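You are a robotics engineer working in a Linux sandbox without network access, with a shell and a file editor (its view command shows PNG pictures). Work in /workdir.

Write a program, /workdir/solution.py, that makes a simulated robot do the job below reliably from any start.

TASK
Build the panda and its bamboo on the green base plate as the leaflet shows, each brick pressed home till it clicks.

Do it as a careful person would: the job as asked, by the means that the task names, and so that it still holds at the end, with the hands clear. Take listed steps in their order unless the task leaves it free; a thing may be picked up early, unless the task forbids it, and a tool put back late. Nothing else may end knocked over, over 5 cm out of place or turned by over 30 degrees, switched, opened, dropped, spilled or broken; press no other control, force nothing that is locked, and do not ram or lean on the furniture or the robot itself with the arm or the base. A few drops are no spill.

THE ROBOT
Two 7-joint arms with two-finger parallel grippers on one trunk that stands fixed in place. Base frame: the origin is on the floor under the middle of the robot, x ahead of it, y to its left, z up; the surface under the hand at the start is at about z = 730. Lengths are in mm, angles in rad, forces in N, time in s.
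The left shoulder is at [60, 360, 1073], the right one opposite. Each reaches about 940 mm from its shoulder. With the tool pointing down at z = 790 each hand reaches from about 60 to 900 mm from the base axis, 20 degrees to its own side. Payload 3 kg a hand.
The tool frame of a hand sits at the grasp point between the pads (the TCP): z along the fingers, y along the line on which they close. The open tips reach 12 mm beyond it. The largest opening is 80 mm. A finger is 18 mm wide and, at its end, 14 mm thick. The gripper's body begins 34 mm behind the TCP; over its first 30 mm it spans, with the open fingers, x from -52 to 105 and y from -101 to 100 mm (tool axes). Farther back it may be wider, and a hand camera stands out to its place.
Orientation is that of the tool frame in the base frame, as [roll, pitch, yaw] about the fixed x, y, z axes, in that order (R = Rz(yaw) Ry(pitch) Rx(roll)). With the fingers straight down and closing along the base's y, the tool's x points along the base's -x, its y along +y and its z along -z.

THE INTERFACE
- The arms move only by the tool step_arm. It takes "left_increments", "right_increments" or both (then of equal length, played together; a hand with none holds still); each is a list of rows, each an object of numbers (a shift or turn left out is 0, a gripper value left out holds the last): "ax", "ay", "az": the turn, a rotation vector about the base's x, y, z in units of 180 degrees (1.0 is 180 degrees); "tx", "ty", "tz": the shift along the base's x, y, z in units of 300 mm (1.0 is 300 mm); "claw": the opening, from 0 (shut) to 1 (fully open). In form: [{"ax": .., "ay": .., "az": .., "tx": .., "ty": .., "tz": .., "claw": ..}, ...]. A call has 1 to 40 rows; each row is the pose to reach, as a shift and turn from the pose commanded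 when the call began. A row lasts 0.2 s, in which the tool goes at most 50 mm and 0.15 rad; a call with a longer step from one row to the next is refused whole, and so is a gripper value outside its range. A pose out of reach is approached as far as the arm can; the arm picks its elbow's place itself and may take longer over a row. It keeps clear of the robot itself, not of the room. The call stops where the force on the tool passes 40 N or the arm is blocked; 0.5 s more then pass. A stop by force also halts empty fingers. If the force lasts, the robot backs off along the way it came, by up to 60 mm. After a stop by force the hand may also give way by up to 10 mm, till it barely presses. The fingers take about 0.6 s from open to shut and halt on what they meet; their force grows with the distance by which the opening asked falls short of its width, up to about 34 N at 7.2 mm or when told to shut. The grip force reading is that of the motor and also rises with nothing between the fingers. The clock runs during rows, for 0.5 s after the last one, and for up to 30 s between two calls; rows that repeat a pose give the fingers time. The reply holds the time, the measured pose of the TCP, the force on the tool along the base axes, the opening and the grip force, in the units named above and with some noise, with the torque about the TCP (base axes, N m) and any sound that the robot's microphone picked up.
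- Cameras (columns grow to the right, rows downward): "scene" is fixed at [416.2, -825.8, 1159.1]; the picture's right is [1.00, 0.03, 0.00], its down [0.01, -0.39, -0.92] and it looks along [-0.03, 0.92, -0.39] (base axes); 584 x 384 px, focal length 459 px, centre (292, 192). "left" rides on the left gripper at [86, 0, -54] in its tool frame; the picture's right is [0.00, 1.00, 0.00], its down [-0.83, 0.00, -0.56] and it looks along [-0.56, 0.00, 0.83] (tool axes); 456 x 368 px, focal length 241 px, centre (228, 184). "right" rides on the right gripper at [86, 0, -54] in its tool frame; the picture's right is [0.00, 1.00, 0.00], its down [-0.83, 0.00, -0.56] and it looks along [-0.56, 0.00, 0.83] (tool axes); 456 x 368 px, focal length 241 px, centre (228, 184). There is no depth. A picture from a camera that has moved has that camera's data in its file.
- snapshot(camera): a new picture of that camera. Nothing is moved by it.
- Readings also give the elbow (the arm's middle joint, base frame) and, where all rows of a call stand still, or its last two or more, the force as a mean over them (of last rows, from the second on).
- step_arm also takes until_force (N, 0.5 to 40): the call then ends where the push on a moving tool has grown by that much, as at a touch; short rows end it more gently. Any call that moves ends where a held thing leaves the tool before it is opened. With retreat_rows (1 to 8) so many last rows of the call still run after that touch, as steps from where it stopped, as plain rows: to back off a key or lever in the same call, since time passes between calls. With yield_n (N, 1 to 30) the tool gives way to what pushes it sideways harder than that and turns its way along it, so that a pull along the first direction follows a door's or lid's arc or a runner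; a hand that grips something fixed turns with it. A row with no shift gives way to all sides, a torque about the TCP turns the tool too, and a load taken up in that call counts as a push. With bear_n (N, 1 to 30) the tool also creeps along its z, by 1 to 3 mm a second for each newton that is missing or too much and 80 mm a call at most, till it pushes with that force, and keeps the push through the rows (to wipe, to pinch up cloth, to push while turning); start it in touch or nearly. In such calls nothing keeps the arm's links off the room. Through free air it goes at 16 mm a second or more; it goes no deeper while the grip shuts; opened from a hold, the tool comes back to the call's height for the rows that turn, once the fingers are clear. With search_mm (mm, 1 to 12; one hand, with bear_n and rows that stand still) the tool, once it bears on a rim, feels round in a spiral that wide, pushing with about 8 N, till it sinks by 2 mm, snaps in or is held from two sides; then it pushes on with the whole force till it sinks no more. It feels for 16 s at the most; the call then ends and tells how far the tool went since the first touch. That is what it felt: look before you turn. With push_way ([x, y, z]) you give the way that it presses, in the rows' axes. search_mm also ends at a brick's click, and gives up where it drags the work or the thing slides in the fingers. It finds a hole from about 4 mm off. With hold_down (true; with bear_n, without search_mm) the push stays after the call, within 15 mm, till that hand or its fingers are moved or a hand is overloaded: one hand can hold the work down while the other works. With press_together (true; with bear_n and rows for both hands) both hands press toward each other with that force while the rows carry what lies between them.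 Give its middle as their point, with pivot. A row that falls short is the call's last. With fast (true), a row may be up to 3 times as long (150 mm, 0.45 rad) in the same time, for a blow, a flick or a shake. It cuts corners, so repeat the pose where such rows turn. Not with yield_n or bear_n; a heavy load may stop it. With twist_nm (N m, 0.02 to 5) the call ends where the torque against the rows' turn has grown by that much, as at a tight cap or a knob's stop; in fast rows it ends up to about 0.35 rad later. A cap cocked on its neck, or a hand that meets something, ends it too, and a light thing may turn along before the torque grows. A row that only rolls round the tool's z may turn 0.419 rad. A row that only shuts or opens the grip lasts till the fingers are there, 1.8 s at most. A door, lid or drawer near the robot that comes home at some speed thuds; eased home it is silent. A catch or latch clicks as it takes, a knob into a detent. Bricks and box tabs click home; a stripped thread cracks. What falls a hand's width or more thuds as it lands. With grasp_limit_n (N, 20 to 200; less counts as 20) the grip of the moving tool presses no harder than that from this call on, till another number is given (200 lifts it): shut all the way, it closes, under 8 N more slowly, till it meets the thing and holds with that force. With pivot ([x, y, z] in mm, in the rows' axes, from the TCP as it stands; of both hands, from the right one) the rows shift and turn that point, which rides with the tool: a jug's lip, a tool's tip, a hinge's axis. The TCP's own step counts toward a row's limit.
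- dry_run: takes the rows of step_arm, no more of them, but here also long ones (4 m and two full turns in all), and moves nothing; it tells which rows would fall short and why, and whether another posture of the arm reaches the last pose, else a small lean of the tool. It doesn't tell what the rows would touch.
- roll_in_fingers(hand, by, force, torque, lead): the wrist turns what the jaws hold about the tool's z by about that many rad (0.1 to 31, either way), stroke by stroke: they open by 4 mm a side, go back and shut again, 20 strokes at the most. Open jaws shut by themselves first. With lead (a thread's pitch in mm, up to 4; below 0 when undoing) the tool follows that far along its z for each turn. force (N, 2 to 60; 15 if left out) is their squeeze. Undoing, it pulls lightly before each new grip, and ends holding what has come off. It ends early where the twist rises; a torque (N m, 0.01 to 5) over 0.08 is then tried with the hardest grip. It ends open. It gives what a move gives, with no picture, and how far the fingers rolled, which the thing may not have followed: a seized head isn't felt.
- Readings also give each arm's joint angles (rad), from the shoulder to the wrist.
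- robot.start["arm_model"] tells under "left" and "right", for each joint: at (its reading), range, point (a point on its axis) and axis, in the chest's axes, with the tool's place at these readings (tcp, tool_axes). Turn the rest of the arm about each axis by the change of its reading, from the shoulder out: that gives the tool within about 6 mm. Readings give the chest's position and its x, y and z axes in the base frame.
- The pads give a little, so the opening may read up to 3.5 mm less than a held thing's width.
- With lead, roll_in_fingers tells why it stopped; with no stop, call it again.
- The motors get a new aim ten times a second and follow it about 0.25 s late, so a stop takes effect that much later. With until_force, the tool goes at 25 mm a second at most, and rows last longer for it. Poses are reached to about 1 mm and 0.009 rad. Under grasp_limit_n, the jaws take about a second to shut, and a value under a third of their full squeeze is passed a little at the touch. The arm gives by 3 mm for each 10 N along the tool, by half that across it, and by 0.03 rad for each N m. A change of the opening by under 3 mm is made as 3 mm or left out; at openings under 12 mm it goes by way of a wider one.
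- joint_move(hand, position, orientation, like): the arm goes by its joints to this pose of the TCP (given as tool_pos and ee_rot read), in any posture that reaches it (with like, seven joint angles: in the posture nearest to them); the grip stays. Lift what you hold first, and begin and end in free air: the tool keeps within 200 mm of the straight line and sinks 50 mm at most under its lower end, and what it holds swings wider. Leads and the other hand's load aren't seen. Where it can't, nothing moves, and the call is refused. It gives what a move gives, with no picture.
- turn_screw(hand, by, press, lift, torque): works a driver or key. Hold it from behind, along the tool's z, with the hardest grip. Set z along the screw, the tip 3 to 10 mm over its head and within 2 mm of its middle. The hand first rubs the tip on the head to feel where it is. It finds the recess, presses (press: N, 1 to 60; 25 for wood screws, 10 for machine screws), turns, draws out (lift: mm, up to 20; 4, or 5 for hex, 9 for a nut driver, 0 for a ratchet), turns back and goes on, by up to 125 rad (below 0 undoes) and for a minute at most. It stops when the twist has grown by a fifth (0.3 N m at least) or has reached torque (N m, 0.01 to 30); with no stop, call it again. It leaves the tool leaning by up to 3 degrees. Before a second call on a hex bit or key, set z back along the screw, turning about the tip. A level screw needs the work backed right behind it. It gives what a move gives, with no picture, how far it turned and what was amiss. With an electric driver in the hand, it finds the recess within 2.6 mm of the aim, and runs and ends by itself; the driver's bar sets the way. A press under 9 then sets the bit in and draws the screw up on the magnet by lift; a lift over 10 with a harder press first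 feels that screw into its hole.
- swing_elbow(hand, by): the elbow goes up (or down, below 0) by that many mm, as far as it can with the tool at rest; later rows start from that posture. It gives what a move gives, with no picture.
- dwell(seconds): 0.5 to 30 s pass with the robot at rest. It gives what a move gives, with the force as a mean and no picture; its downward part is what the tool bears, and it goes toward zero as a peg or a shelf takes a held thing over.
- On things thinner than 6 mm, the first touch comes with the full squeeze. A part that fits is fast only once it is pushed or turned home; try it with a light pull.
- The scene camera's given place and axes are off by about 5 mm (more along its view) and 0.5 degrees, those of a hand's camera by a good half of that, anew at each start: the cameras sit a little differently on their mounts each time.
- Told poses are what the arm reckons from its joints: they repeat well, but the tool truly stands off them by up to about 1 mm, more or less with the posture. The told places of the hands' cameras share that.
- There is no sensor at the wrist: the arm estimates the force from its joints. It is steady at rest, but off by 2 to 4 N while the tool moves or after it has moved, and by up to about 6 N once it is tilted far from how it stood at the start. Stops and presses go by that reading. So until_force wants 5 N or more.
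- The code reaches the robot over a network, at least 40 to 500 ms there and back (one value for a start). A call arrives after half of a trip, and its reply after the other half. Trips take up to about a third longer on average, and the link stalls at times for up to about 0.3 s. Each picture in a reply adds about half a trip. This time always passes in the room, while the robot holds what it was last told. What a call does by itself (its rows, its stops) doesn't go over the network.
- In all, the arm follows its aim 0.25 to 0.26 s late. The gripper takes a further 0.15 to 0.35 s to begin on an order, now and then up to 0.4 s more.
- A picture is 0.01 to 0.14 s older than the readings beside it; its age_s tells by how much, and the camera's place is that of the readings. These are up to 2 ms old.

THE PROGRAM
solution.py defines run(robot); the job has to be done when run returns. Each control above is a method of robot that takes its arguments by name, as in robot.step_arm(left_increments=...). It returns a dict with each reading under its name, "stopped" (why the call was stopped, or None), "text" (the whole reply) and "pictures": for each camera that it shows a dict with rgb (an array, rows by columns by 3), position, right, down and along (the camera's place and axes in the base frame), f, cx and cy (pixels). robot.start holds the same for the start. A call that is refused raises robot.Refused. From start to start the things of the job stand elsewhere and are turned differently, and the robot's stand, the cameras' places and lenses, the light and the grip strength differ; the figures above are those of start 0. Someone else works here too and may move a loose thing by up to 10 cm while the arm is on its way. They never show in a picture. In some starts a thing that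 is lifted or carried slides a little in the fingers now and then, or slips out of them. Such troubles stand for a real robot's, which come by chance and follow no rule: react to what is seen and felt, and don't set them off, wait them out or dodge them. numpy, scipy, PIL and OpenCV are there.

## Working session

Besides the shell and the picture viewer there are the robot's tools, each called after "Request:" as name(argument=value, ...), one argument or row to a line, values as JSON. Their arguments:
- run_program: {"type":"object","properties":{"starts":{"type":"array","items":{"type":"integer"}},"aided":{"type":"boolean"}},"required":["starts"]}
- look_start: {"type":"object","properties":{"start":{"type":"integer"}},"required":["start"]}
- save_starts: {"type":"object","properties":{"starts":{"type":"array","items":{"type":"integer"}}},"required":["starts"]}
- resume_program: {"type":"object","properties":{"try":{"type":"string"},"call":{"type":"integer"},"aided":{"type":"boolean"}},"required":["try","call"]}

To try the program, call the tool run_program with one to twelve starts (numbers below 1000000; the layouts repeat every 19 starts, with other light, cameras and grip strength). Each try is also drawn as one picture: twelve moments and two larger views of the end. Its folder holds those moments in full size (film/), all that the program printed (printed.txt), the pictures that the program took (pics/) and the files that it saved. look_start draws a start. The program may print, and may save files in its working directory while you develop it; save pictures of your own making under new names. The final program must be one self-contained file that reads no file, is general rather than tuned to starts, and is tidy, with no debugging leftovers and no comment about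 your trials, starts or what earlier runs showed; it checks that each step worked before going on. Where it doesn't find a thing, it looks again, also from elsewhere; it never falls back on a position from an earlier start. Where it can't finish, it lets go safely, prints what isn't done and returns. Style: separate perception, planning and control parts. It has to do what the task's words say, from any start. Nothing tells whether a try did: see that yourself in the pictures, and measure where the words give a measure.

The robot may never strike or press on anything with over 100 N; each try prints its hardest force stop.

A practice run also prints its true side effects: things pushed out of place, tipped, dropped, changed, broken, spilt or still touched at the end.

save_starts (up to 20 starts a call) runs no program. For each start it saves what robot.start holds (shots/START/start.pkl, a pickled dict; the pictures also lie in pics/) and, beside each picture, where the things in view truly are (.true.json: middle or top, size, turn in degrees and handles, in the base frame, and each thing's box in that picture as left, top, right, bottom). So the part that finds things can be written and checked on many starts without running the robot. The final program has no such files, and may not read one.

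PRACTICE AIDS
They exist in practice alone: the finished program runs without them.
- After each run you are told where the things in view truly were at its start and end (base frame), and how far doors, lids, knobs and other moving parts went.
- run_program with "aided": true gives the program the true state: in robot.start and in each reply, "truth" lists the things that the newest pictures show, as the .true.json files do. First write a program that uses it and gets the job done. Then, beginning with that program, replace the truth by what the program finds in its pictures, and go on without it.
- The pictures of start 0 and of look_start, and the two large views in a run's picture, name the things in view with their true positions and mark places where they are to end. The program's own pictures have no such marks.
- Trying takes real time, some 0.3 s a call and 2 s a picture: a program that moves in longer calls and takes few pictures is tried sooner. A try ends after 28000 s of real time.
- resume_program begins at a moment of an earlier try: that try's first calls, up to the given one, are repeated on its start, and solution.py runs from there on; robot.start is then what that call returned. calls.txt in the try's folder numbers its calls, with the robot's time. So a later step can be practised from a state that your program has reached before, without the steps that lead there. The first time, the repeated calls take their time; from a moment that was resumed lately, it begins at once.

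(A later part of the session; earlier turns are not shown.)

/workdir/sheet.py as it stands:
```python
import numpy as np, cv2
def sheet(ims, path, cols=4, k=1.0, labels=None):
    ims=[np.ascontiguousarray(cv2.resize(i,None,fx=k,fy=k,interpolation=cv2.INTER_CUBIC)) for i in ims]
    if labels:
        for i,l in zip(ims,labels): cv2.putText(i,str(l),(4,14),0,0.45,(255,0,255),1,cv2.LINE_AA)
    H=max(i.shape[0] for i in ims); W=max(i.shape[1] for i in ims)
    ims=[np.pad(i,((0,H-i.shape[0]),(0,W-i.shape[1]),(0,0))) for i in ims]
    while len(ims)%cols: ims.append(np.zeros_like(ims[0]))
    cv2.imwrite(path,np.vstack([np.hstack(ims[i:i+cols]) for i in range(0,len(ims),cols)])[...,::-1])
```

```bash
cd /workdir && cat src/e_locate.py; grep -l search_mm *.py; grep -n "fingers" runs/032_start49/log.txt | tail -5; grep -n -B3 "missed" runs/032_start57/log.txt | cut -c1-200
```

```text
# ======================================================================================
# Perception: close looks at a loose brick, a held brick and the build
# ======================================================================================

X, Y, Z, ABOUT_X, ABOUT_Y, ABOUT_Z = np.eye(6)
SURE = 3.0                  # the quality of a sighting from close by


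def middle_of(kind, placed):
    return apply(placed, (0, 0, kind.height / 2))


def is_aslant(placed):
    return tilt_of(placed) > 0.04


def settle_loose(views, table, kind, guess, search=False):
    """The kind's best fit to the views among its resting poses near the guess."""
    model, fits = loose_model(kind), []
    for rest in table.resting_poses(kind, guess):
        start = rest
        if search:
            start = best_match(views[0], model, rest, [(X, 8), (Y, 8), (0.03 * ABOUT_Z, 5)], middle_of(kind, rest))
        aslant = is_aslant(rest)
        spread = [4, 4, 2, 0.06, 0.06, 0.1] if aslant else [4, 4, 0.3, 0.002, 0.002, 0.1]
        fit = fit_pose(model, views, start, spread)
        fits.append(fit._replace(support=fit.support - 0.03 * aslant))
    return max(fits, key=lambda fit: fit.support)


def identify_loose(view, maps, table, brick):
    """The likeliest kind and pose of a brick in a close view of the place where it was sighted; None if it isn't there.

    A small brick also fits a part of a larger one, so size counts.
    """
    options = []
    for kind, sighting in brick.sightings.items():
        fit = settle_loose([view], table, kind, sighting.pose, search=True)
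        outline = outline_quality(view, maps, kind, fit.pose)[0]
        if fit.support + outline / 4 > 0.55:
            score = fit.support + outline / 2 + 0.02 * kind.length * kind.width + 0.04 * (kind == brick.kind)
            options.append((score, Sighting(kind, fit.pose, SURE)))
    return max(options, key=lambda option: option[0], default=(0, None))[1]


def locate_held(view, kind, held):
    """The fit of the brick between the fingers. It may slide and turn in the plane of the pads; a thin plate also cocks.

    One picture hardly tells its distance, so it counts as only sunk or risen unless another pose fits clearly better.
    """
    model, expected = loose_model(kind), view.tool @ held
    axes = np.kron(np.eye(2), flat_pose(0, 0, 0, yaw_of(view.tool))[:3, :3])
    nothing = np.zeros_like(view.hidden)

    def fit_from(guess, sideways, pitch):
        spread = np.array([sideways, 0.5, 2, 0.05 if is_thin(kind) else 0.006, pitch, 0.006])
        return fit_pose(model, [view], guess, axes @ np.diag(spread ** -2.0) @ axes.T, hidden=nothing)

    middle = middle_of(kind, expected)
    ray = unit(middle - view.eye)
    sweeps = [(np.r_[1.5 * ray, 0, 0, 0], 6), (np.r_[0.6 * np.cross(ray, view.tool[:3, 1]), 0, 0, 0], 16),
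              (axes @ ABOUT_Y * 0.05, 6)]
    turned = fit_from(best_match(view, model, expected, sweeps, middle, nothing), 2, 0.05)
    shifted = fit_from(nudged(expected, np.r_[middle_of(kind, turned.pose) - middle, 0, 0, 0]), 2, 0.001)
    sunk = fit_from(best_match(view, model, expected, [(0.5 * Z, 20)], middle, nothing), 0.35, 0.001)
    still = fit_from(expected, 0.35, 0.001)
    return max((still, 0.0), (sunk, 0.02), (shifted, 0.08), (turned, 0.12), key=lambda pair: pair[0].support - pair[1])[0]


def edge_support(view, model, placed, chosen, hidden=None):
    """The share of the chosen points in sight that lie on an edge, and their number."""
    index = model.seen(view, placed, hidden)
    index = index[chosen[index]]
    if not len(index):
        return 0.0, 0
    offset, distinct = nearest_edges(view, *model.image_edges(view, placed, index)[1:], model.glint[index], 1.0)
    return float((distinct * np.exp(-0.5 * offset ** 2)).mean()), len(index)


def is_on_grid(view, model, placed, hidden=None):
    """A plate's studs also fit a whole pitch to the side. Tells whether its outline fits best at this pose."""
    outlines = [edge_support(view, model, placed @ pose(PITCH * np.array(shift)), model.group == model.BOX, hidden)[0]
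                for shift in ((0, 0, 0), (1, 0, 0), (-1, 0, 0), (0, 1, 0), (0, -1, 0))]
    return outlines[0] > max(outlines[1:]) - 0.05


def locate_plate(view, maps, plate):
    """The fit of the bare base plate in a view whose camera is only roughly known, or None."""
    model, spread, ray = edge_model(build_blocks(())), [8, 8, 8, 0.03, 0.03, 0.03], np.r_[unit(plate[:3, 3] - view.eye), 0, 0, 0]
    fits = []
    for radius, step in ((30, 4.5), (8, 2.5), (5, 1.5)):
        matches = [slide_to_match(view, model, nudged(plate, step * (farther * ray + 0.006 * yaw * ABOUT_Z)), radius, maps["green"])
                   for farther, yaw in product(range(-4, 5), (-1, 0, 1))]
        _, plate = max(matches, key=lambda match: match[0])
        fits.append(fit_pose(model, [view], fit_pose(model, [view], plate, spread).pose, spread))
    return max((fit for fit in fits if fit.support > 0.5 and is_on_grid(view, model, fit.pose)),
               key=lambda fit: fit.support, default=None)


def locate_build(view, seats, plate, hidden=None):
    """The fit of the base plate with the bricks on it, or None where it isn't within some mm of that pose."""
    model = edge_model(build_blocks(seats))
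    guess = best_match(view, model, plate, [(X, 5), (Y, 5), (0.0125 * ABOUT_Z, 4)], plate[:3, 3], hidden)
    fit = fit_pose(model, [view], guess, [3, 3, 1, 0.002, 0.002, 0.03], hidden=hidden)
    return fit if fit.support > 0.42 and is_on_grid(view, model, fit.pose, hidden) else None


def search_build(view, seats, plate, hidden=None):
    """The fit of the build anywhere in the view, or None."""
    model = edge_model(build_blocks(seats))
    matches = [slide_to_match(view, model, plate @ flat_pose(0, 0, 0, yaw), 130, hidden=hidden)
               for yaw in np.arange(-1.5, 1.5, 0.05)]
    guesses = [slide_to_match(view, model, guess, 25, hidden=hidden)[1] for _, guess in sorted(matches, key=lambda m: -m[0])[:6]]
    return max(filter(None, (locate_build(view, seats, guess, hidden) for guess in guesses)),
               key=lambda fit: fit.support, default=None)


def hangs(view, seats, resting, carried, pivot, hidden):
    """Whether the build has come along with the hand, perhaps sagging about the pivot, rather than stayed at rest."""
    model = edge_model(build_blocks(seats))
    sweeps = [(X, 1), (Y, 1), (Z, 1), (0.02 * ABOUT_X, 4), (0.02 * ABOUT_Y, 4)]
    lifted = fit_pose(model, [view], best_match(view, model, carried, sweeps, pivot, hidden), [1, 1, 1, 0.02, 0.02, 0.01], hidden=hidden)
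    stayed = locate_build(view, seats, resting, hidden)
    rise = apply(lifted.pose @ inverse(resting), pivot)[2] - pivot[2]
    return rise > 4 and (stayed is None or lifted.support > stayed.support)


# ======================================================================================
# Perception: a brick that lies anyhow
# ======================================================================================

@lru_cache(maxsize=None)
def attitudes(kind, most_tilt):
    """Rotations that cover the ways in which a brick may lie."""
    step, rotations = np.pi / 8, []
    for tilt in np.arange(0, most_tilt + 0.01, step):
        count = max(1, round(symmetry(kind) / step * np.sin(tilt)))
        yaws = np.arange(0, 2 * np.pi if np.sin(tilt) > 0.1 else symmetry(kind), min(0.26, 0.8 / kind.length))
        for way, yaw in product(np.arange(count) * symmetry(kind) / count, yaws):
            rotations.append(Rotation.from_euler("zxz", (way, tilt, yaw)).as_matrix())
    return rotations


def locate_stray(looks, kind, place, most_tilt, could_lie):
    """The likeliest sighting of a brick near a place, from close views, or None. could_lie tells which poses can be."""
    model, (view, maps), views = loose_model(kind), looks[0], [view for view, _ in looks]
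    size = full_size(kind)
    radius = int((0.2 * size[0] + 14) * view.focal / np.linalg.norm(place - view.eye))
    matches = [slide_to_match(view, model, pose(place, rotation) @ pose((0, 0, -size[2] / 2)), radius, maps[kind.colour], anchor=place)
               for rotation in attitudes(kind, most_tilt)]
    sightings = []
    for _, guess in sorted(matches, key=lambda match: -match[0])[:40]:
        middle = middle_of(kind, guess)
        guess = best_match(views[1], model, guess, [(np.r_[1.5 * unit(middle - view.eye), 0, 0, 0], 12)], middle)
        fit = fit_pose(model, views, guess, [5, 5, 5, 0.2, 0.2, 0.2], reaches=(4, 3, 2.5, 1.8, 1.5, 1.2, 0.9, 0.7, 0.7))
        if could_lie(kind, fit.pose):
            outline = np.mean([outline_quality(*look, kind, fit.pose)[0] for look in looks])
            sightings.append(((fit.support - 0.2) * fit.count * (0.5 + outline), Sighting(kind, fit.pose, fit.support + outline / 2)))
    return max(sightings, key=lambda pair: pair[0], default=(0, None))[1]


# ======================================================================================
# Perception: what is known of the scene
# ======================================================================================

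class LooseBrick:
    """A brick on the table, with a sighting for each kind that it may be. A tumbled one doesn't stand flat on the table."""

    def __init__(self, sightings, tumbled=False):
        self.sightings = {s.kind: s for s in sightings}
        self.kind, self.pose, self.quality = max(sightings, key=lambda s: s.quality)
        self.tumbled = tumbled
        self.spare = False      # the leaflet has no use for it, so it may not be what it seems
        self.shifted = False    # it lies where a hand has put it

    def corners(self):
        return apply(self.pose, loose_model(self.kind).corners())

    def overlaps(self, other):
        return any((np.abs(apply(inverse(a.pose), b.pose[:3, 3])[:2]) < half_size(a.kind) + 4).all()
                   for a, b in ((self, other), (other, self)))


class Scene:
    """The table, the loose bricks, and the base plate with the bricks seated so far."""

    def __init__(self):
        self.level = TABLE_LEVEL + MAT_THICKNESS
        self.table = None
        self.plate = None
        self.seats = ()
        self.loose = []

    def find_plate(self, looks):
        found = [sightings[0] for view, maps in looks for sightings in find_bricks(view, maps, [BASE_PLATE], self.level)]
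        best = max(found, key=lambda sighting: sighting.quality, default=None)
        if best is None or best.quality < 1.0:
            return False
        self.set_plate(best.pose)
        return True

    def set_plate(self, placed):
        self.plate = flat_pose(*placed[:2, 3], self.level, yaw_of(placed))

    def needed(self):
        return Counter(seat.kind for seat in LEAFLET[len(self.seats):])

    def stock(self):
        return Counter(brick.kind for brick in self.loose if not brick.spare)

    def sort_out(self):
        """Takes each loose brick for that kind which makes the stock suit the rest of the leaflet best."""
        needed = list(self.needed().elements())
        gains = np.array([[brick.sightings[kind].quality if kind in brick.sightings else 0.0 for kind in needed]
                          for brick in self.loose]).reshape(len(self.loose), len(needed))
        uses = dict(zip(*linear_sum_assignment(gains, maximize=True)))
        for index, brick in enumerate(self.loose):
            brick.spare = index not in uses or gains[index, uses[index]] == 0
            if not brick.spare:
                brick.kind, brick.pose, brick.quality = brick.sightings[needed[uses[index]]]

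    def build_outline(self, view, colour=None):
        """Mask of the build, or of its parts of one colour."""
        model, mask = edge_model(build_blocks(self.seats)), np.zeros_like(view.hidden)
        for index, block in enumerate(model.blocks):
            if colour in (None, block.colour):
                mask |= view.outline(apply(self.plate, model.corners(index)), grow=2)
        return mask

    def take_stock(self, looks):
        """Finds the upright bricks in these views of the table."""
        sighted = []
        for view, maps in looks:
            build = self.build_outline(view)
            maps["brick"] = np.float32(build)
            outside = {name: values * (1 - build) for name, values in maps.items()}
            for sightings in find_bricks(view, outside, BRICK_KINDS, self.level - 1, lambda at: self.table.within_mat(at) > -150):
                best = sightings[0]
                if best.quality > 1.05:
                    sighted.append(LooseBrick([s for s in sightings if s.quality > best.quality - 0.35
                                               or s.kind.length == best.kind.length]))
                    maps["brick"] += view.outline(sighted[-1].corners(), grow=3) * (best.quality > 1.15)
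        bricks = []
        for brick in sorted(sighted, key=lambda brick: -brick.quality):
            if not any(brick.overlaps(other) for other in bricks):
                bricks.append(brick)
        views = [view for view, _ in looks]
        self.loose = [LooseBrick([Sighting(s.kind, fit.pose, s.quality + fit.support) for s in brick.sightings.values()
                                  for fit in [settle_loose(views, self.table, s.kind, s.pose)]]) for brick in bricks]

    def forget_gone(self, looks):
        """Drops from the stock the bricks in whose places these views show bare table."""
        def is_gone(brick):
            bare = []
            for view, maps in looks:
                if view.shows(view.project(brick.corners())).all():
                    bare.append((maps["mat"] + maps["wood"])[cv2.erode(view.outline(brick.corners()), disc(1)) > 0].mean())
            return bool(bare) and min(bare) > 0.5
        self.loose = [brick for brick in self.loose if not is_gone(brick)]

    def stray_places(self, looks, kind, near, reach):
        """Places within reach where the views show the kind's colour though no known brick is there, the likeliest first."""
        model = edge_model(build_blocks(self.seats))
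        flat = self.table.places[::2, ::2].reshape(-1, 2)
        flat = flat[(np.linalg.norm(flat - near[:2], axis=1) < reach) & (self.table.within_mat(flat) > -130)]
        by_build = (np.abs((flat - self.plate[:2, 3]) @ self.plate[:2, :2]) < half_size(BASE_PLATE) + 30).all(1)
        highest = np.where(by_build, model.high[:, 2].max() + 30, 6 + full_size(kind)[0] / 2)
        points = np.concatenate([np.c_[flat, np.full(len(flat), self.level + z)][z <= highest] for z in range(4, 180, 6)])
        evidence, witnesses = np.zeros(len(points)), np.zeros(len(points))
        for view, maps in looks:
            known = self.build_outline(view, kind.colour) | view.hidden
            for brick in self.loose:
                known |= view.outline(brick.corners(), grow=2)
            unexplained = stray_patches(view, maps, kind, known, self.level)
            pixels = view.project(points)
            shown = view.shows(pixels, known)
            evidence[shown] += cv2.GaussianBlur(unexplained, (0, 0), 2)[tuple(np.round(pixels[shown]).astype(int).T[::-1])]
            witnesses += shown
        score = evidence / (witnesses + 0.5)
        score *= np.where(self.table.tops(points, 6) > self.table.table_level, 0.6, 1)
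        places, size = [], full_size(kind)[0]
        while len(points) and score.max() > 0.3 and len(places) < 12:
            apart = np.linalg.norm(points - points[score.argmax()], axis=1)
            place = points[(apart < size) & (score > 0.8 * score.max())].mean(0)
            places.append((np.linalg.norm(place[:2] - near[:2]) / 1500 - score.max(), place))
            score[np.linalg.norm(points[:, :2] - place[:2], axis=1) < 0.6 * size + 20] = 0
            score[apart < 12] = 0
        return [place for _, place in sorted(places, key=lambda pair: pair[0])]

    def perches(self, kind):
        """Places spread over the build at which a brick could have come to rest."""
        places = []
        for stud in apply(self.plate, edge_model(build_blocks(self.seats)).studs) + (0, 0, STUD_HEIGHT + full_size(kind)[2] / 2):
            if all(np.linalg.norm((stud - place) * (1, 1, 2)) > 2 * PITCH - 1 for place in places):
                places.append(stud)
        return places
exp2.py
194: 472.4    fingers 0 34.0
195: 472.4 SETBACK the fingers missed the brick
196: 474.1    fingers 43.0 43.0
244: 572.2    fingers 80.0 80.0
308: 789.5    fingers 80.0 80.0
85- 229.6  #26 identify white 2x2 plate ->  [521.8 476.4 733.8] [ 1.2  1.1 -1.5  5.6 -0.7 -1.6]
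86- 233.2    feel 7 free left [ 1.1 -0.9  0.6] F [ 1.7 -0.4  1.6] w 52.6
87- 234.7    fingers 0 42.0
88: 234.7 SETBACK the fingers missed the brick
--
95- 257.9  move left white 2x2 plate RELOCATE [523.1 478.2 747.5] w 32.0 lean 13 up [0. 0. 1.]
96- 268.1    feel 7 free left [ 0.5 -0.   0. ] F [ 1.1 -0.2  2.3] w 53.0
97- 269.8    fingers 0 42.2
98: 269.8 SETBACK the fingers missed the brick
```

```bash
cd /workdir && sed -n 187,200p runs/032_start49/log.txt | cut -c1-200; cat src/i_grips.py
```

```text
 458.1 == seat 10 black 1x2 brick cpu 48 17:15:54 call 244
 462.1    unreachable right [(array([261.7, 423.1, 755.7]), -104, 0, 6.0), (array([386.3,  82. , 839. ]), -7, 0, 0.0)] : row 2, 3, 4 (row 2: the arm would meet the other arm; short by 96.0 mm and 0.03
 462.1    unreachable left [(array([258.4, 422.1, 755.7]), -45, 10, 1.8)]  row 3 (row 3: joint 4 at its end (1 is at the shoulder); short by 11.0 mm and 0.035 rad; another posture of the arm reache
 462.1    unreachable left [(array([258.4, 422.1, 755.7]), 135, 10, 2.3)]  row 4 (row 4: joint 4 at its end (1 is at the shoulder); short by 8.0 mm and 0.017 rad; another posture of the arm reaches
 462.1  move left black 1x2 brick RELOCATE [259.4 423.3 758.4] w 32.0 lean 24 up [0. 0. 1.]
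 466.7  #44 identify black 1x2 brick ->  [257.5 421.4 736.2] [ 0.1 -0.4 -0.   0.1 -0.1 -0.2]
 470.3    feel 7 free left [ 0.2 -0.3  0. ] F [0.8 0.8 1.1] w 49.1
 472.4    fingers 0 34.0
 472.4 SETBACK the fingers missed the brick
 474.1    fingers 43.0 43.0
 478.7    unreachable left [(array([267.1, 496.2, 960.4]), -85, 6, 2.2)]  row 4 (row 4: joint 2, 4 at its end (1 is at the shoulder); short by 8.0 mm and 0.0 rad; no clear posture reaches the last
 483.7  strays black 1x2 brick [45, 46] near [259.6 422.5 736.3] 230 [256.6 421.6 748.2]
 491.7    unreachable right [(array([254.2, 420.4, 828.5]), 69, 6, 5.1)] : row 4, 5, 6, 7 (row 4: the arm would meet the other arm; short by 105.0 mm and 0.367 rad; no clear posture reaches the la
 491.7    unreachable right [(array([275.5, 424. , 868. ]), 70, 6, 5.5)] : row 4, 5, 6, 7 (row 4: the arm would meet the other arm; short by 101.0 mm and 0.367 rad; no clear posture reaches the la
# ======================================================================================
# Planning: grips
# ======================================================================================

PICK_GAP = 5.5              # between each open finger and the brick to be picked
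RELEASE_GAP = 4.0
HANDY_PLACE = np.array([470.0, 0.0])
CHANGE_OF_ARM = 0.3         # costs are in units of about 8 s

# tool: the hand's pose in the brick's frame; width: of the brick between the fingers.
Grip = namedtuple("Grip", "tool width cost")
# A brick is taken with the hand at pick, its fingers open this far. It goes to its seat with the hand at place,
# or else is put down so that the direction up (in its own frame) points up.
Move = namedtuple("Move", "arm brick pick width opening place up", defaults=[None, UP])


def tip_height(kind):
    """Of the fingertips over a held brick's underside: clear of the studs round a brick, low on a thin plate."""
    return 1.4 if kind.height < BRICK_HEIGHT else max(7.5, kind.height - 20)


def make_grip(kind, quarter, lean=0.0, offset=0.0, roll=0.0, skew=0.0):
    """A grip with the camera on one of the brick's four sides, or None where the brick is too wide that way."""
    length, width = 2 * half_size(kind)[::-1 if quarter % 2 else 1]
    if width + 2 * PICK_GAP > FULL_OPENING or abs(offset) > length / 2 - 3.5:
        return None
    yaw = quarter * np.pi / 2
    rotation = hand_rotation(yaw + skew, lean, roll)
    pad_depth = (kind.height - tip_height(kind)) / 2
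    height = tip_height(kind) + pad_depth * np.cos(lean) + FINGER_WIDTH / 2 * abs(np.sin(lean))
    pad = np.array([offset * np.cos(yaw), offset * np.sin(yaw), height])
    cost = 3 * abs(lean) + 6 * abs(roll) + 4 * abs(skew) + abs(offset) / 10 + width / 100
    return Grip(pose(pad - rotation[:, 2] * (TIP_REACH - pad_depth), rotation), width, cost)


def seat_grips(scene, seat):
    """The grips with which a brick can be pressed onto its seat. The camera should see much of the build."""
    room, target = Room(scene), scene.plate @ seat_pose(seat)
    leans = (0,) if is_thin(seat.kind) else (0, -12, -16, 15)
    grips = []
    for quarter, lean, offset in product(range(4), np.radians(leans), (0, 4.5, -4.5)):
        grip = make_grip(seat.kind, quarter, lean, offset)
        if grip and room.admits(target @ grip.tool, grip.width, grip.width + 2 * RELEASE_GAP):
            camera_side = (seat_pose(seat) @ grip.tool)[:2, 0]
            grips.append(grip._replace(cost=grip.cost + max(0, camera_side @ seat_pose(seat)[:2, 3]) / 200))
    return grips


def turned_alike(kind):
    """The turns after which a brick of this kind looks the same."""
    return [flat_pose(0, 0, 0, yaw) for yaw in np.arange(0, 2 * np.pi - 0.1, symmetry(kind))]


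@lru_cache(maxsize=None)
def seat_poses(seat):
    return [seat_pose(seat) @ alike for alike in turned_alike(seat.kind)]


def seat_ways(scene, seat, arm):
    """The seat's poses on the plate in which this hand could seat the brick as it holds it, the best first."""
    room, width, options = Room(scene), round(arm.opening + 0.8), []
    for local in seat_poses(seat):
        tool = scene.plate @ local @ inverse(arm.held)
        if strain(arm, tool) < np.inf and room.admits(raised(tool, 2), width, width + 2 * RELEASE_GAP):
            camera_side = (inverse(scene.plate) @ tool)[:2, 0]
            options.append((strain(arm, tool) + travel_cost(arm, arm.tool, tool) + max(0, camera_side @ local[:2, 3]) / 200, local))
    return [local for _, local in sorted(options, key=lambda option: option[0])]


def pressing_ways(scene, seat, arm):
    """Lists of poses in which the shut fingers rest on a seated brick, one spot after the other; the best list first.

    Leaning fingers touch with one edge, so they take each row of studs in turn.
    """
    room, options = Room(scene), []
    top = raised(scene.plate @ seat_pose(seat), seat.kind.height + STUD_HEIGHT)
    end = (seat.kind.length - 2) * PITCH / 4       # a push farther out would lever the other end up
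    for yaw, lean in product(np.arange(4) * np.pi / 2, np.radians((0, -12, -21, 15))):
        rotation = hand_rotation(yaw, lean)
        edge = rotation @ (-np.sign(lean) * FINGER_WIDTH / 2, 0, TIP_REACH)
        tools = [top @ pose((along + row * np.cos(yaw), row * np.sin(yaw), 0) - edge, rotation)
                 for along in ((0, end, -end) if end > 0 else (0,)) for row in ((7, -7) if lean else (0,))]
        free = [tool for tool in tools if strain(arm, tool) < np.inf and room.admits(raised(tool, 2), 0, 0)]
        if free:
            cost = 2 * (1 - len(free) / len(tools)) + 2 * abs(lean) + strain(arm, free[0]) + travel_cost(arm, arm.tool, free[0])
            options.append((cost, free))
    return [tools for _, tools in sorted(options, key=lambda option: option[0])]


def best_front(scene, arms):
    """The plate has two long sides. Gives its pose with that one as the front which leaves the hands more at ease."""
    def cost(plate):
        trial, total = copy(scene), 0.0
        trial.plate, trial.loose = plate, []
        for index, seat in enumerate(LEAFLET):
            trial.seats = LEAFLET[:index]
            grips = seat_grips(trial, seat)
            costs = [min([8.0] + [grip.cost + strain(arm, plate @ seat_pose(seat) @ grip.tool) for grip in grips]) for arm in arms]
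            total += 5 * min(costs) + min(max(costs), 2)
        return total
    return min((scene.plate @ alike for alike in turned_alike(BASE_PLATE)), key=cost)


def same_posture(first, second):
    step = difference(first, second)
    return np.linalg.norm(step[:3]) < 60 and np.linalg.norm(step[3:]) < 0.19


def unlike(options, alike):
    """The options that aren't like any before them."""
    earlier = []
    for option in options:
        if not any(alike(option, other) for other in earlier):
            earlier.append(option)
            yield option


def same_move(first, second):
    return (first.arm is second.arm and same_posture(first.pick, second.pick)
            and (first.place is None or same_posture(first.place, second.place)))


def travel_cost(arm, first, last):
    return efforts(np.array([unwound(arm, first), unwound(arm, last)]))[0] / 40


def direct_moves(scene, seat, brick, arms):
    """Ways to take a brick so that the same hand can seat it, the best first."""
    if is_aslant(brick.pose):
        return
    options = []
    target = scene.plate @ seat_pose(seat)
    for grip, arm, alike in product(seat_grips(scene, seat), arms, turned_alike(seat.kind)):
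        pick, place = brick.pose @ alike @ grip.tool, target @ grip.tool
        cost = grip.cost + strain(arm, pick) + strain(arm, place)
        if cost < np.inf:
            cost += travel_cost(arm, arm.tool, pick) + travel_cost(arm, pick, place) + CHANGE_OF_ARM * arm.parked
            options.append((cost, Move(arm, brick, pick, grip.width, grip.width + 2 * PICK_GAP, place)))
    room = Room(scene, without=brick)
    for _, move in sorted(options, key=lambda option: option[0]):
        if room.admits(move.pick, move.width, move.opening):
            yield move


def loose_moves(scene, brick, arms, daring=False):
    """Ways to take a brick at all, the best first: also leaning, off its middle or askew.

    Daring ones go where a thing beside the mat could be in the way; the less far, the better.
    """
    (box, standing), options = as_standing(brick), []
    thin = is_thin(box)
    upright = flat_pose(*standing[:3, 3], yaw_of(standing))
    tilt = difference(standing, upright)
    frames = [(1 - share, nudged(upright, share * tilt)) for share in ((1, 0.6, 0.2) if is_aslant(standing) else (1,))]
    leans = np.radians((0, 12, -12, 24) if thin else (0, 12, -12, -21, 24, 34))
    offsets = (0, 6, -6) if box.length <= 2 else (0, 12, -12, 24, -24)
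    twists = np.radians([(0, 0), (10, 0), (-10, 0), (0, 20), (0, -20), (0, 32), (0, -32)])
    for quarter, lean, offset, (roll, skew) in product(range(4), leans, offsets, twists):
        grip = make_grip(box, quarter, lean, offset, roll, skew)
        if grip is None:
            continue
        opening = grip.width + 2 * PICK_GAP + round(FINGER_WIDTH * abs(np.sin(skew)) + 12 * abs(np.sin(roll)))
        for (misfit, frame), arm in product(frames, arms):
            pick = frame @ grip.tool
            cost = grip.cost + 0.5 * misfit + strain(arm, pick) + 0.5 * abs(pick[:3, 1] @ brick.pose[:3, 2])
            if cost < np.inf and opening <= FULL_OPENING:
                cost += travel_cost(arm, arm.tool, pick) + CHANGE_OF_ARM * arm.parked
                options.append((cost, Move(arm, brick, pick, grip.width, opening, up=upper_face(brick.pose))))
    room, wary, queue = Room(scene, brick, daring), Room(scene, brick), []
    for order, (cost, move) in enumerate(sorted(options, key=lambda option: option[0])):
        while queue and queue[0][0] <= cost:
            yield heappop(queue)[2]
        lift = max(0, 0.9 - room.headroom(apply(move.pick, finger_points(move.width, move.opening)), 0.8))
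        move = move._replace(pick=raised(move.pick, lift))
        tips = apply(inverse(standing) @ move.pick, [(0, side * move.width / 2, TIP_REACH) for side in (1, -1)])
        bite = box.height - tips[:, 2].max()
        if bite > (2.0 if thin else 5.0) and room.admits(move.pick, move.width, move.opening):
            risk = daring and sum(max(0, -wary.headroom(apply(move.pick, part), 0)) / 12
                                  for part in (HAND_BODY, finger_points(move.width, move.opening)))
            heappush(queue, (cost + risk + max(0, (5 if thin else 10) - bite) * 0.5, order, move))
    while queue:
        yield heappop(queue)[2]


def upper_face(placed):
    """The direction, in a brick's own frame, of that face which looks up the most."""
    axis = np.abs(placed[2, :3]).argmax()
    return np.eye(3)[axis] * np.sign(placed[2, axis])


def rolls_needed(kind, up):
    """How many quarter turns right a brick with this direction up. To roll it off a long side, the fingers span its length."""
    axis = np.abs(up).argmax()
    if axis == 2:
        return 0 if up[2] > 0 else 2
    return 2 if axis == 1 and make_grip(kind, 1) is None else 1


def rolling_moves(scene, brick, arms):
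    """Ways to take a tumbled brick with the hand leaning far, so that it can be put down on a better face."""
    box, standing = as_standing(brick)
    if is_aslant(standing) and tilt_of(standing) > 0.15:
        return
    options, now = [], rolls_needed(brick.kind, brick.pose[2, :3])
    for quarter, lean, arm in product(range(4), np.radians((52, 47, 41)), arms):
        way = turn((0, 0, quarter * np.pi / 2))[:, 0]
        up = standing[:3, :3] @ way @ brick.pose[:3, :3]
        length = abs(way[:2] @ half_size(box)) * 2
        grip = make_grip(box, quarter, lean, max(0, length / 2 - 11))
        if grip and rolls_needed(brick.kind, up) < now:
            pick = standing @ grip.tool
            cost = strain(arm, pick) - 3 * lean + length / 50 + travel_cost(arm, arm.tool, pick) + CHANGE_OF_ARM * arm.parked
            if is_thin(brick.kind):
                up = unit(up + 0.7 * UP)        # a plate doesn't stay on its edge: it has to fall the right way
            if cost < np.inf:
                options.append((cost, Move(arm, brick, pick, grip.width, grip.width + 2 * PICK_GAP, up=up)))
    room, body = Room(scene, without=brick), Room(scene)
    for _, move in sorted(options, key=lambda option: option[0]):
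        lift = max(0, 0.9 - room.headroom(apply(move.pick, finger_points(move.width, move.opening)), 0.8))
        move = move._replace(pick=raised(move.pick, lift))
        if lift < 3 and room.admits(move.pick, move.width, move.opening) and body.headroom(apply(move.pick, HAND_BODY), 0) > 0:
            yield move


def laying(kind, held, width, up):
    """The hand's pose, over a spot at the origin, for letting go of a held brick with this direction up.

    Where the hand can't lean that far, the brick is let go a little aslant or from above; then the second result is false.
    """
    swing, options = swing_between(POINTING_DOWN @ held[:3, :3] @ up, UP), []
    brick, fingers = apply(held, brick_surface(kind)), finger_points(width, width + 2 * RELEASE_GAP)
    for slant in np.arange(0, min(0.39, np.linalg.norm(swing)) + 1e-6, 0.03):
        rotation = turn(swing * (1 - slant / max(np.linalg.norm(swing), 1e-9))) @ POINTING_DOWN
        lowest = (brick @ rotation[2]).min()
        fall = max(0, lowest - (HAND_BODY @ rotation[2]).min() + 5, lowest - (fingers @ rotation[2]).min() - 1)
        middle = rotation @ middle_of(kind, held)
        options.append((slant + fall / 25, pose((-middle[0], -middle[1], fall - lowest), rotation)))
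    cost, tool = min(options, key=lambda option: option[0])
    return tool, cost < 0.1


def free_spots(scene, kind, near):
    """Places on the mat with room for a brick and the fingers round it: near this place, and handy for both arms."""
    table, room = scene.table, Room(scene)
    size = np.linalg.norm(full_size(kind)[:2]) / 2
    places = table.places[::6, ::6].reshape(-1, 2)
    places = places[(table.within_mat(places) > size + 20) & (np.linalg.norm(places - near[:2], axis=1) > 25)]
    costs = np.linalg.norm(places - HANDY_PLACE, axis=1) + 0.6 * np.linalg.norm(places - near[:2], axis=1)
    points = np.c_[places, np.full(len(places), scene.level)][costs.argsort()]
    gaps = sum(room.floor(points, size + spare) < scene.level + 1 for spare in (18, 32))
    return [*points[gaps == 2][:40], *points[gaps == 1][:20]]


def easy_move_later(scene, brick, arms):
    """A plain way to take the brick when its kind's last turn comes and the build has grown, or None."""
    later = copy(scene)
    later.seats = LEAFLET[:max(index for index, seat in enumerate(LEAFLET) if seat.kind == brick.kind)]
    move = next(loose_moves(later, brick, arms), None)
    is_plain = move and move.opening <= move.width + 2 * PICK_GAP and move.pick[2, 2] < -0.97 and strain(move.arm, move.pick) < 1
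    return move if is_plain else None


def soon_shut_in(scene, arms):
    """The loose bricks near the panda that its growing height would put out of easy reach."""
    panda, wanted = scene.plate @ seat_pose(max(LEAFLET, key=lambda seat: seat.kind.length)), LEAFLET[len(scene.seats)].kind
    return [brick for brick in scene.loose if not (brick.spare or brick.shifted or brick.kind == wanted)
            and np.linalg.norm((brick.pose - panda)[:2, 3]) < 170 and not easy_move_later(scene, brick, arms)]


def put_downs(scene, arm, over_spot, arms):
    """Poses in which a hand can put its brick down: first those from which the next move with it will be easy."""
    room, seat, fallback = Room(scene), LEAFLET[len(scene.seats)], []
    width, here = round(arm.opening), yaw_of(arm.tool) - yaw_of(over_spot)
    for spot in free_spots(scene, arm.kind, arm.tool[:3, 3]):
        options = []
        for change in (0, 0.5, -0.5, 1.0, -1.0, 1.6, -1.6, 2.3, -2.3):
            tool = flat_pose(*spot, here + change) @ over_spot
            if strain(arm, tool) < 1 and room.admits(raised(tool, 2), width, width + 2 * RELEASE_GAP):
                fallback.append(tool)
                laid = LooseBrick([Sighting(arm.kind, tool @ arm.held, 1.0)])
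                if rolls_needed(arm.kind, laid.pose[2, :3]):
                    after = next(rolling_moves(scene, laid, arms), None)
                else:
                    laid.pose = flat_pose(*spot, yaw_of(laid.pose))
                    after = (next(direct_moves(scene, seat, laid, arms), None) if arm.kind == seat.kind
                             else easy_move_later(scene, laid, arms))
                if after:
                    options.append((strain(arm, tool) + strain(after.arm, after.pick) + abs(change) / 4, tool))
                    if options[-1][0] < 0.5:
                        break
        if options:
            yield min(options, key=lambda option: option[0])[1]
    yield from fallback


def in_the_way(scene, seat):
    """The loose bricks that lie so close beside the base plate that they may keep the fingers from a seat on it."""
    local, span = inverse(scene.plate @ seat_pose(seat)), half_size(seat.kind) + FINGER_THICKNESS + RELEASE_GAP + 8
    return [brick for brick in scene.loose if seat.layer == 0
            and (np.abs(apply(local @ brick.pose, brick_surface(brick.kind))[:, :2]) < span).all(1).any()]


def neighbour_side(scene, seat):
    """The way from the bricks that stand flush with the seat, in the base frame, and how high they rise over it."""
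    block, away, rise = seat_block(seat), np.zeros(3), 0.0
    for other in map(seat_block, scene.seats):
        apart = np.array([block.x - other.x, block.y - other.y])
        gaps = np.abs(apart) - np.array([block.columns + other.columns, block.rows + other.rows]) * PITCH / 2
        if other.z + other.height > block.z + 1 and gaps.max() < 1:
            away[:2] += np.sign(apart) * (gaps > -1)
            rise = max(rise, other.z + other.height + STUD_HEIGHT - block.z)
    return scene.plate[:3, :3] @ np.clip(away, -1, 1), rise


def studs_under(seat):
    """How many studs go into the brick on this seat."""
    block = seat_block(seat)
    studs = edge_model(build_blocks(LEAFLET[:LEAFLET.index(seat)])).studs - (block.x, block.y, block.z)
    return int((np.abs(studs) < (block.columns * PITCH / 2, block.rows * PITCH / 2, 1)).all(1).sum())


def squared_in_fingers(kind, held):
    """A brick's pose in the tool frame once the pads have centred it and turned its sides to them."""
    across = held[:3, np.abs(held[1, :3]).argmax()]
    swing = swing_between(across, (0, np.sign(across[1]), 0))
    return pose(middle_of(kind, held) * (1, 0, 1), turn(swing) @ held[:3, :3]) @ pose((0, 0, -kind.height / 2))
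```

```bash
cd /workdir && cat src/h_path.py; cat dev.py; grep -n search_mm exp2.py
```

```text
# ======================================================================================
# Planning: the hand's shape, the room round it, and paths
# ======================================================================================

FULL_OPENING = 80.0
TIP_REACH = 12.0            # of the fingertips beyond the TCP
FINGER_WIDTH = 18.0
FINGER_THICKNESS = 14.0
WRIST_DISTANCE = 210.0      # from the TCP back to the wrist's joints
POINTING_DOWN = np.diag([-1.0, 1.0, -1.0])
ROW_SHIFT, ROW_TURN = 46.0, 0.142


HAND_BODY = np.concatenate([
    box_surface((-32, -101, -107), (32, 101, -34), 12),     # the gripper
    box_surface((-54, -45, -93), (-32, 45, -52), 12),       # its connector box
    box_surface((32, -24, -110), (110, 24, -36), 12),       # the camera on its bracket
    box_surface((-50, -50, -300), (50, 50, -107), 20),      # the wrist
])


@lru_cache(maxsize=None)
def finger_points(narrow, wide):
    """The space that the fingers sweep between two openings, in the tool frame."""
    finger = np.r_[box_surface((-FINGER_WIDTH / 2, narrow / 2, -9), (FINGER_WIDTH / 2, wide / 2 + FINGER_THICKNESS, TIP_REACH), 4),
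                   box_surface((-10, narrow / 2 + 4, -34), (10, wide / 2 + 26, -12), 8)]
    return np.r_[finger, finger * (1, -1, 1)]


def finger_hulls(opening):
    """Corners of the pads and of the shanks above them, in the tool frame."""
    hulls = []
    for side in (np.array([1, 1, 1]), np.array([1, -1, 1])):
        inner = opening / 2
        hulls.append(side * box_corners((-9, inner, -9), (9, inner + FINGER_THICKNESS, TIP_REACH)))
        hulls.append(side * np.r_[box_corners((-9, inner + 6, -9), (9, inner + 16, -6)),
                                  box_corners((-11, inner, -45), (11, inner + 28, -32))])
    return hulls


def hand_rotation(yaw, lean=0.0, roll=0.0):
    """Fingers down, the camera behind them as seen along yaw; a lean tips the wrist away from the camera's side."""
    return turn((0, 0, yaw)) @ turn((0, lean, 0)) @ turn((roll, 0, 0)) @ POINTING_DOWN


def as_standing(brick):
    """A stand-in for a brick that lies anyhow: a plain box that stands on its lowest face, and its pose."""
    kind, placed, size = brick.kind, brick.pose, full_size(brick.kind)
    up = np.abs(placed[2, :3]).argmax()
    if up == 2 and placed[2, 2] > 0:
        return kind, placed
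    along, across = sorted({0, 1, 2} - {up}, key=lambda axis: -size[axis])
    x, z = placed[:3, along], placed[:3, up] * np.sign(placed[2, up])
    box = kind._replace(length=size[along] / PITCH, width=size[across] / PITCH, height=size[up])
    return box, pose(apply(placed, (0, 0, size[2] / 2)) - z * size[up] / 2, np.stack([x, np.cross(z, x), z], 1))


class Room:
    """What a hand has to stay above: the table with its things, the loose bricks and the build."""

    def __init__(self, scene, without=None, daring=False):
        self.table = scene.table
        self.daring = daring                # leaves out the things beside the mat, whose heights are upper bounds
        self.cruising_level = scene.level + BRICK_HEIGHT + STUD_HEIGHT + 3    # clears bricks that aren't known of
        self.boxes = []
        for block in build_blocks(scene.seats):
            placed, half = scene.plate @ pose((block.x, block.y, 0)), np.array([block.columns, block.rows]) * PITCH / 2
            top = scene.level + block.z + block.height
            self.boxes += [(placed, half - PLAY, top), (placed, half - PITCH / 2 + STUD_RADIUS, top + STUD_HEIGHT)]
        for brick in scene.loose:
            if brick is not without:
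                corners = brick.corners()
                placed = flat_pose(*corners.mean(0), yaw_of(as_standing(brick)[1]))
                half = np.abs(apply(inverse(placed), corners)[:, :2]).max(0)
                self.boxes.append((placed, half + 3, corners[:, 2].max() + 1))

    def floor(self, points, margin):
        """For each point the level of the table, or of the highest brick that comes within the margin of it sideways."""
        floor = self.table.ground(points, margin + 1.5)
        middle = points[:, :2].mean(0)
        radius = np.linalg.norm(points[:, :2] - middle, axis=1).max() + 2 * abs(margin)
        for placed, half, top in self.boxes:
            if np.linalg.norm(placed[:2, 3] - middle) < radius + np.linalg.norm(half):
                over = (np.abs((points[:, :2] - placed[:2, 3]) @ placed[:2, :2]) < half + margin).all(1)
                floor[over] = np.maximum(floor[over], top)
        return floor

    def headroom(self, points, margin):
        """By how much the lowest of the points clears all that comes within the margin of it sideways."""
        tops = 0 if self.daring else self.table.tops(points, margin + 4)
        return float((points[:, 2] - np.maximum(self.floor(points, margin), tops)).min())

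    def could_lie(self, kind, placed):
        """Whether a brick at this pose rests on something without being sunk into it."""
        points = apply(placed, brick_surface(kind))
        return ((points[:, 2] - self.table.ground(points, -4)).min() > -2.5
                and (points[:, 2] - self.floor(points, -6)).min() > -6 and (points[:, 2] - self.floor(points, 3)).min() < 2.5)

    def intrusion(self, tool, narrow, wide):
        """How far short of this pose the hand may be stopped, coming straight down to work its fingers there."""
        return max(0.0, 0.3 - self.headroom(apply(tool, finger_points(narrow, wide)), 0.8),
                   4 - self.headroom(apply(tool, HAND_BODY), 4))

    def admits(self, tool, narrow, wide):
        return self.intrusion(tool, narrow, wide) == 0


def unwound(arm, tool):
    """A pose as position, tilt and yaw; the yaw is counted as the wrist has to turn, round its middle position."""
    _, _, z, w = Rotation.from_matrix(tool[:3, :3] @ POINTING_DOWN).as_quat()
    middle = easy_yaw(arm, tool[:3, 3])
    yaw = middle + wrapped(2 * np.arctan2(z, w) - middle)
    return np.r_[tool[:3, 3], turn_vector(turn((0, 0, -yaw)) @ tool[:3, :3] @ POINTING_DOWN), yaw]


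def wound(state):
    return pose(state[:3], turn((0, 0, state[6])) @ turn(state[3:6]) @ POINTING_DOWN)


def easy_yaw(arm, position):
    x, y = position[:2] - arm.shoulder[:2]
    return np.arctan2(y, x) - arm.sign * np.pi / 4


def strain(arm, tool):
    """A rough cost of a pose for the arm: 0 where it is at ease, infinite where it can't be reached."""
    wrist = apply(tool, (0, 0, -WRIST_DISTANCE)) - arm.shoulder
    near, far = np.linalg.norm(wrist[:2]), np.linalg.norm(wrist)
    twist = abs(unwound(arm, tool)[6] - easy_yaw(arm, tool[:3, 3]))
    tipped_back = tool[:2, 2] @ unit(wrist[:2])         # this brings the forearm down to the table
    if near < 235 or far > 880 or twist > 2.95 or tipped_back > 0.58:
        return np.inf
    across = -arm.sign * tool[1, 3]                     # towards the other shoulder
    return (max(0, 290 - near) + max(0, far - 790) + max(0, across - 300)) / 25 + max(0, twist - 2.2) * 3


def efforts(states):
    """How many rows each stretch between the states takes."""
    change = np.diff(states, axis=0)
    return np.maximum(np.linalg.norm(change[:, :3], axis=1) / ROW_SHIFT,
                      (np.linalg.norm(change[:, 3:6], axis=1) + np.abs(change[:, 6])) / ROW_TURN)


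def rows_along(states):
    """Poses for the rows along a line of states, with a gentle start and end."""
    done = np.r_[0, np.cumsum(efforts(states) + 1e-9)]
    count = int(np.ceil(done[-1]))
    shares = np.arange(1, count + 1) / count if count < 2 else np.r_[np.arange(0.5, count) / count, 1]
    return [wound(state) for state in np.stack([np.interp(shares * done[-1], done, column) for column in states.T], 1)]


def plan_route(arm, room, start, goal, load):
    """Rows that go up from start, across low over all that is in the way, and down to goal."""
    ends = np.array([unwound(arm, start), unwound(arm, goal)])
    states = np.linspace(*ends, int(efforts(ends)[0] * 2.5) + 2)
    outward = states[:, :2] - arm.shoulder[:2]
    radii = np.linalg.norm(outward, axis=1)
    least = np.linspace(*np.minimum(radii[[0, -1]], 330), len(states))
    states[:, :2] += outward * np.maximum(least / radii - 1, 0)[:, None]
    if room is None:
        needed = np.full(len(states), ends[:, 2].max())
    else:
        shape = np.r_[HAND_BODY, load]
        shapes = [apply(wound(state), shape) for state in states]
        needed = states[:, 2] + [max(9 - room.headroom(points, 12), room.cruising_level - points[:, 2].min()) for points in shapes]
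    way = np.r_[0, np.cumsum(np.linalg.norm(np.diff(states[:, :2], axis=0), axis=1) + 100 * np.abs(np.diff(states[:, 6])))]
    apart = np.abs(way[:, None] - way)
    floor = (needed - np.maximum(apart - 35, 0)).max(1)
    states[:, 2] = np.maximum.reduce([floor, np.full(len(states), ends[:, 2].min()),
                                      ends[0, 2] - apart[0], ends[1, 2] - apart[-1]])
    legs = [np.array([ends[0], states[0]]), states, np.array([states[-1], ends[1]])]
    return [row for leg in legs if efforts(leg).sum() > 0.01 for row in rows_along(leg)] or [goal]
import glob, pickle, time
exec(''.join(open(f).read() for f in sorted(glob.glob('/workdir/src/[a-y]_*.py'))))
from sheet import sheet
np.set_printoptions(precision=2,suppress=True,linewidth=170)
def told_camera(p):
    M=np.stack([p['right'],p['down'],p['along']],1); U,_,V=np.linalg.svd(M)
    return pose(p['position'],U@V)
def draw(view, items, k=4, crop=None, pad=12):
    im=cv2.resize(view.rgb,None,fx=k,fy=k,interpolation=cv2.INTER_CUBIC)
    allp=[]
    for it in items:
        m,T=it[:2]; idx=m.seen(view,T,it[2] if len(it)>2 else None)
        px=view.project(apply(T,m.points[idx])); allp.append(px)
        for q,g in zip((px+0.5)*k-0.5,m.group[idx]):
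            cv2.circle(im,(int(q[0]*16),int(q[1]*16)),16,[(255,0,0),(255,255,0),(255,0,255),(0,255,255)][g],-1,cv2.LINE_AA,4)
    if crop is True:
        a=np.concatenate(allp); lo=np.maximum(a.min(0)-pad,0).astype(int)*k; hi=(a.max(0)+pad).astype(int)*k
        return im[lo[1]:hi[1],lo[0]:hi[0]]
    if crop: return im[crop[1]*k:crop[3]*k,crop[0]*k:crop[2]*k]
    return im
def kind_of(name):
    n=name.replace('two','2').replace('-by-','x').replace('four','4').replace('six','6').replace('one','1').replace('building ','')
    return next((k for k in globals().values() if isinstance(k,Kind) and k.name==n),ORANGE_2X2)
def truth_pose(t):
    k=kind_of(t['name']); return flat_pose(t['centre'][0],t['centre'][1],t['centre'][2]-(k.height+4.2)/2-0.3,np.radians(t['yaw']))
KINDS=[k for k in list(globals().values()) if isinstance(k,Kind)]
def make_view(p,mount=None,grow=8):
    v=View(p,p['tool'],inverse(p['tool'])@told_camera(p) if mount is None else mount)
    for h in finger_hulls(p['opening']): v.hidden|=v.outline(apply(p['tool'],h),grow)
    return v
def paint(maps):
    C=dict(mat=(0,0,160),wood=(110,80,30),green=(0,255,0),orange=(255,140,0),white=(255,255,255),black=(255,0,255))
    return np.clip(sum(maps[k][...,None]*np.array(c) for k,c in C.items()),0,255).astype(np.uint8)
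def load_views(run):
    out=[]
    with open(glob.glob(f'/workdir/runs/{run}/views.pkl')[0],'rb') as f:
        while True:
            try: out.append(pickle.load(f))
            except EOFError: break
    return out
def view_of(d):
    v=View(dict(rgb=cv2.imdecode(d['png'],1),f=d['f'],cx=d['cx'],cy=d['cy']),d['tool'],d['mount'])
    for h in finger_hulls(d['opening']): v.hidden|=v.outline(apply(d['tool'],h),3)
    v.d=d; v.kind=d['kind'] and next(k for k in KINDS if k.name==d['kind']); v.held=d['held']
    return v
def load_table(run):
    t=TableMap.__new__(TableMap); t.__dict__=pickle.load(open(glob.glob(f'/workdir/runs/{run}/table.pkl')[0],'rb'))
    t.places = t.ORIGIN + t.CELL * np.dstack(np.mgrid[:t.SHAPE[0], :t.SHAPE[1]]); return t
class FakeArm: pass
def load_state(run,n):
    st=pickle.load(open(glob.glob(f'/workdir/runs/{run}/state{n}.pkl')[0],'rb')); names={k.name:k for k in BRICK_KINDS}
    sc=Scene(); sc.table=load_table(run); sc.plate=st['plate']; sc.level=st['level']; sc.seats=LEAFLET[:st['seats']]
    sc.loose=[LooseBrick([Sighting(names[n],p,q) for n,p,q in x]) for x in st['loose']]
    arms=[]
    for a,tool in zip(st['arms'],st['tools']):
        x=FakeArm(); x.__dict__.update(a); x.tool=tool; x.kind=x.held=None; arms.append(x)
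    return sc,arms
def map_image(sc,k=2):
    t=sc.table; im=np.zeros(t.SHAPE+(3,),np.uint8); im[t.top]=(70,50,20); im[t.within_mat(t.places)>0]=(40,60,110)
    h=t.height>0; im[h]=cv2.applyColorMap(np.uint8(np.clip(t.height*2.5,0,255)),cv2.COLORMAP_JET)[...,::-1][h]
    im=cv2.resize(im,None,fx=k,fy=k,interpolation=cv2.INTER_NEAREST)
    for c in [b.corners() for b in sc.loose]+[apply(sc.plate,loose_model(BASE_PLATE).corners())]:
        cv2.polylines(im,[cv2.convexHull(np.int32(((c[:,:2]-t.ORIGIN)/3*k)[:,::-1]))],True,(255,255,255))
    return im[:270*k][::-1,::-1]
40:        r=a.play([a.aim]*8,bear_n=25,search_mm=3); a.aim=a.tool
```

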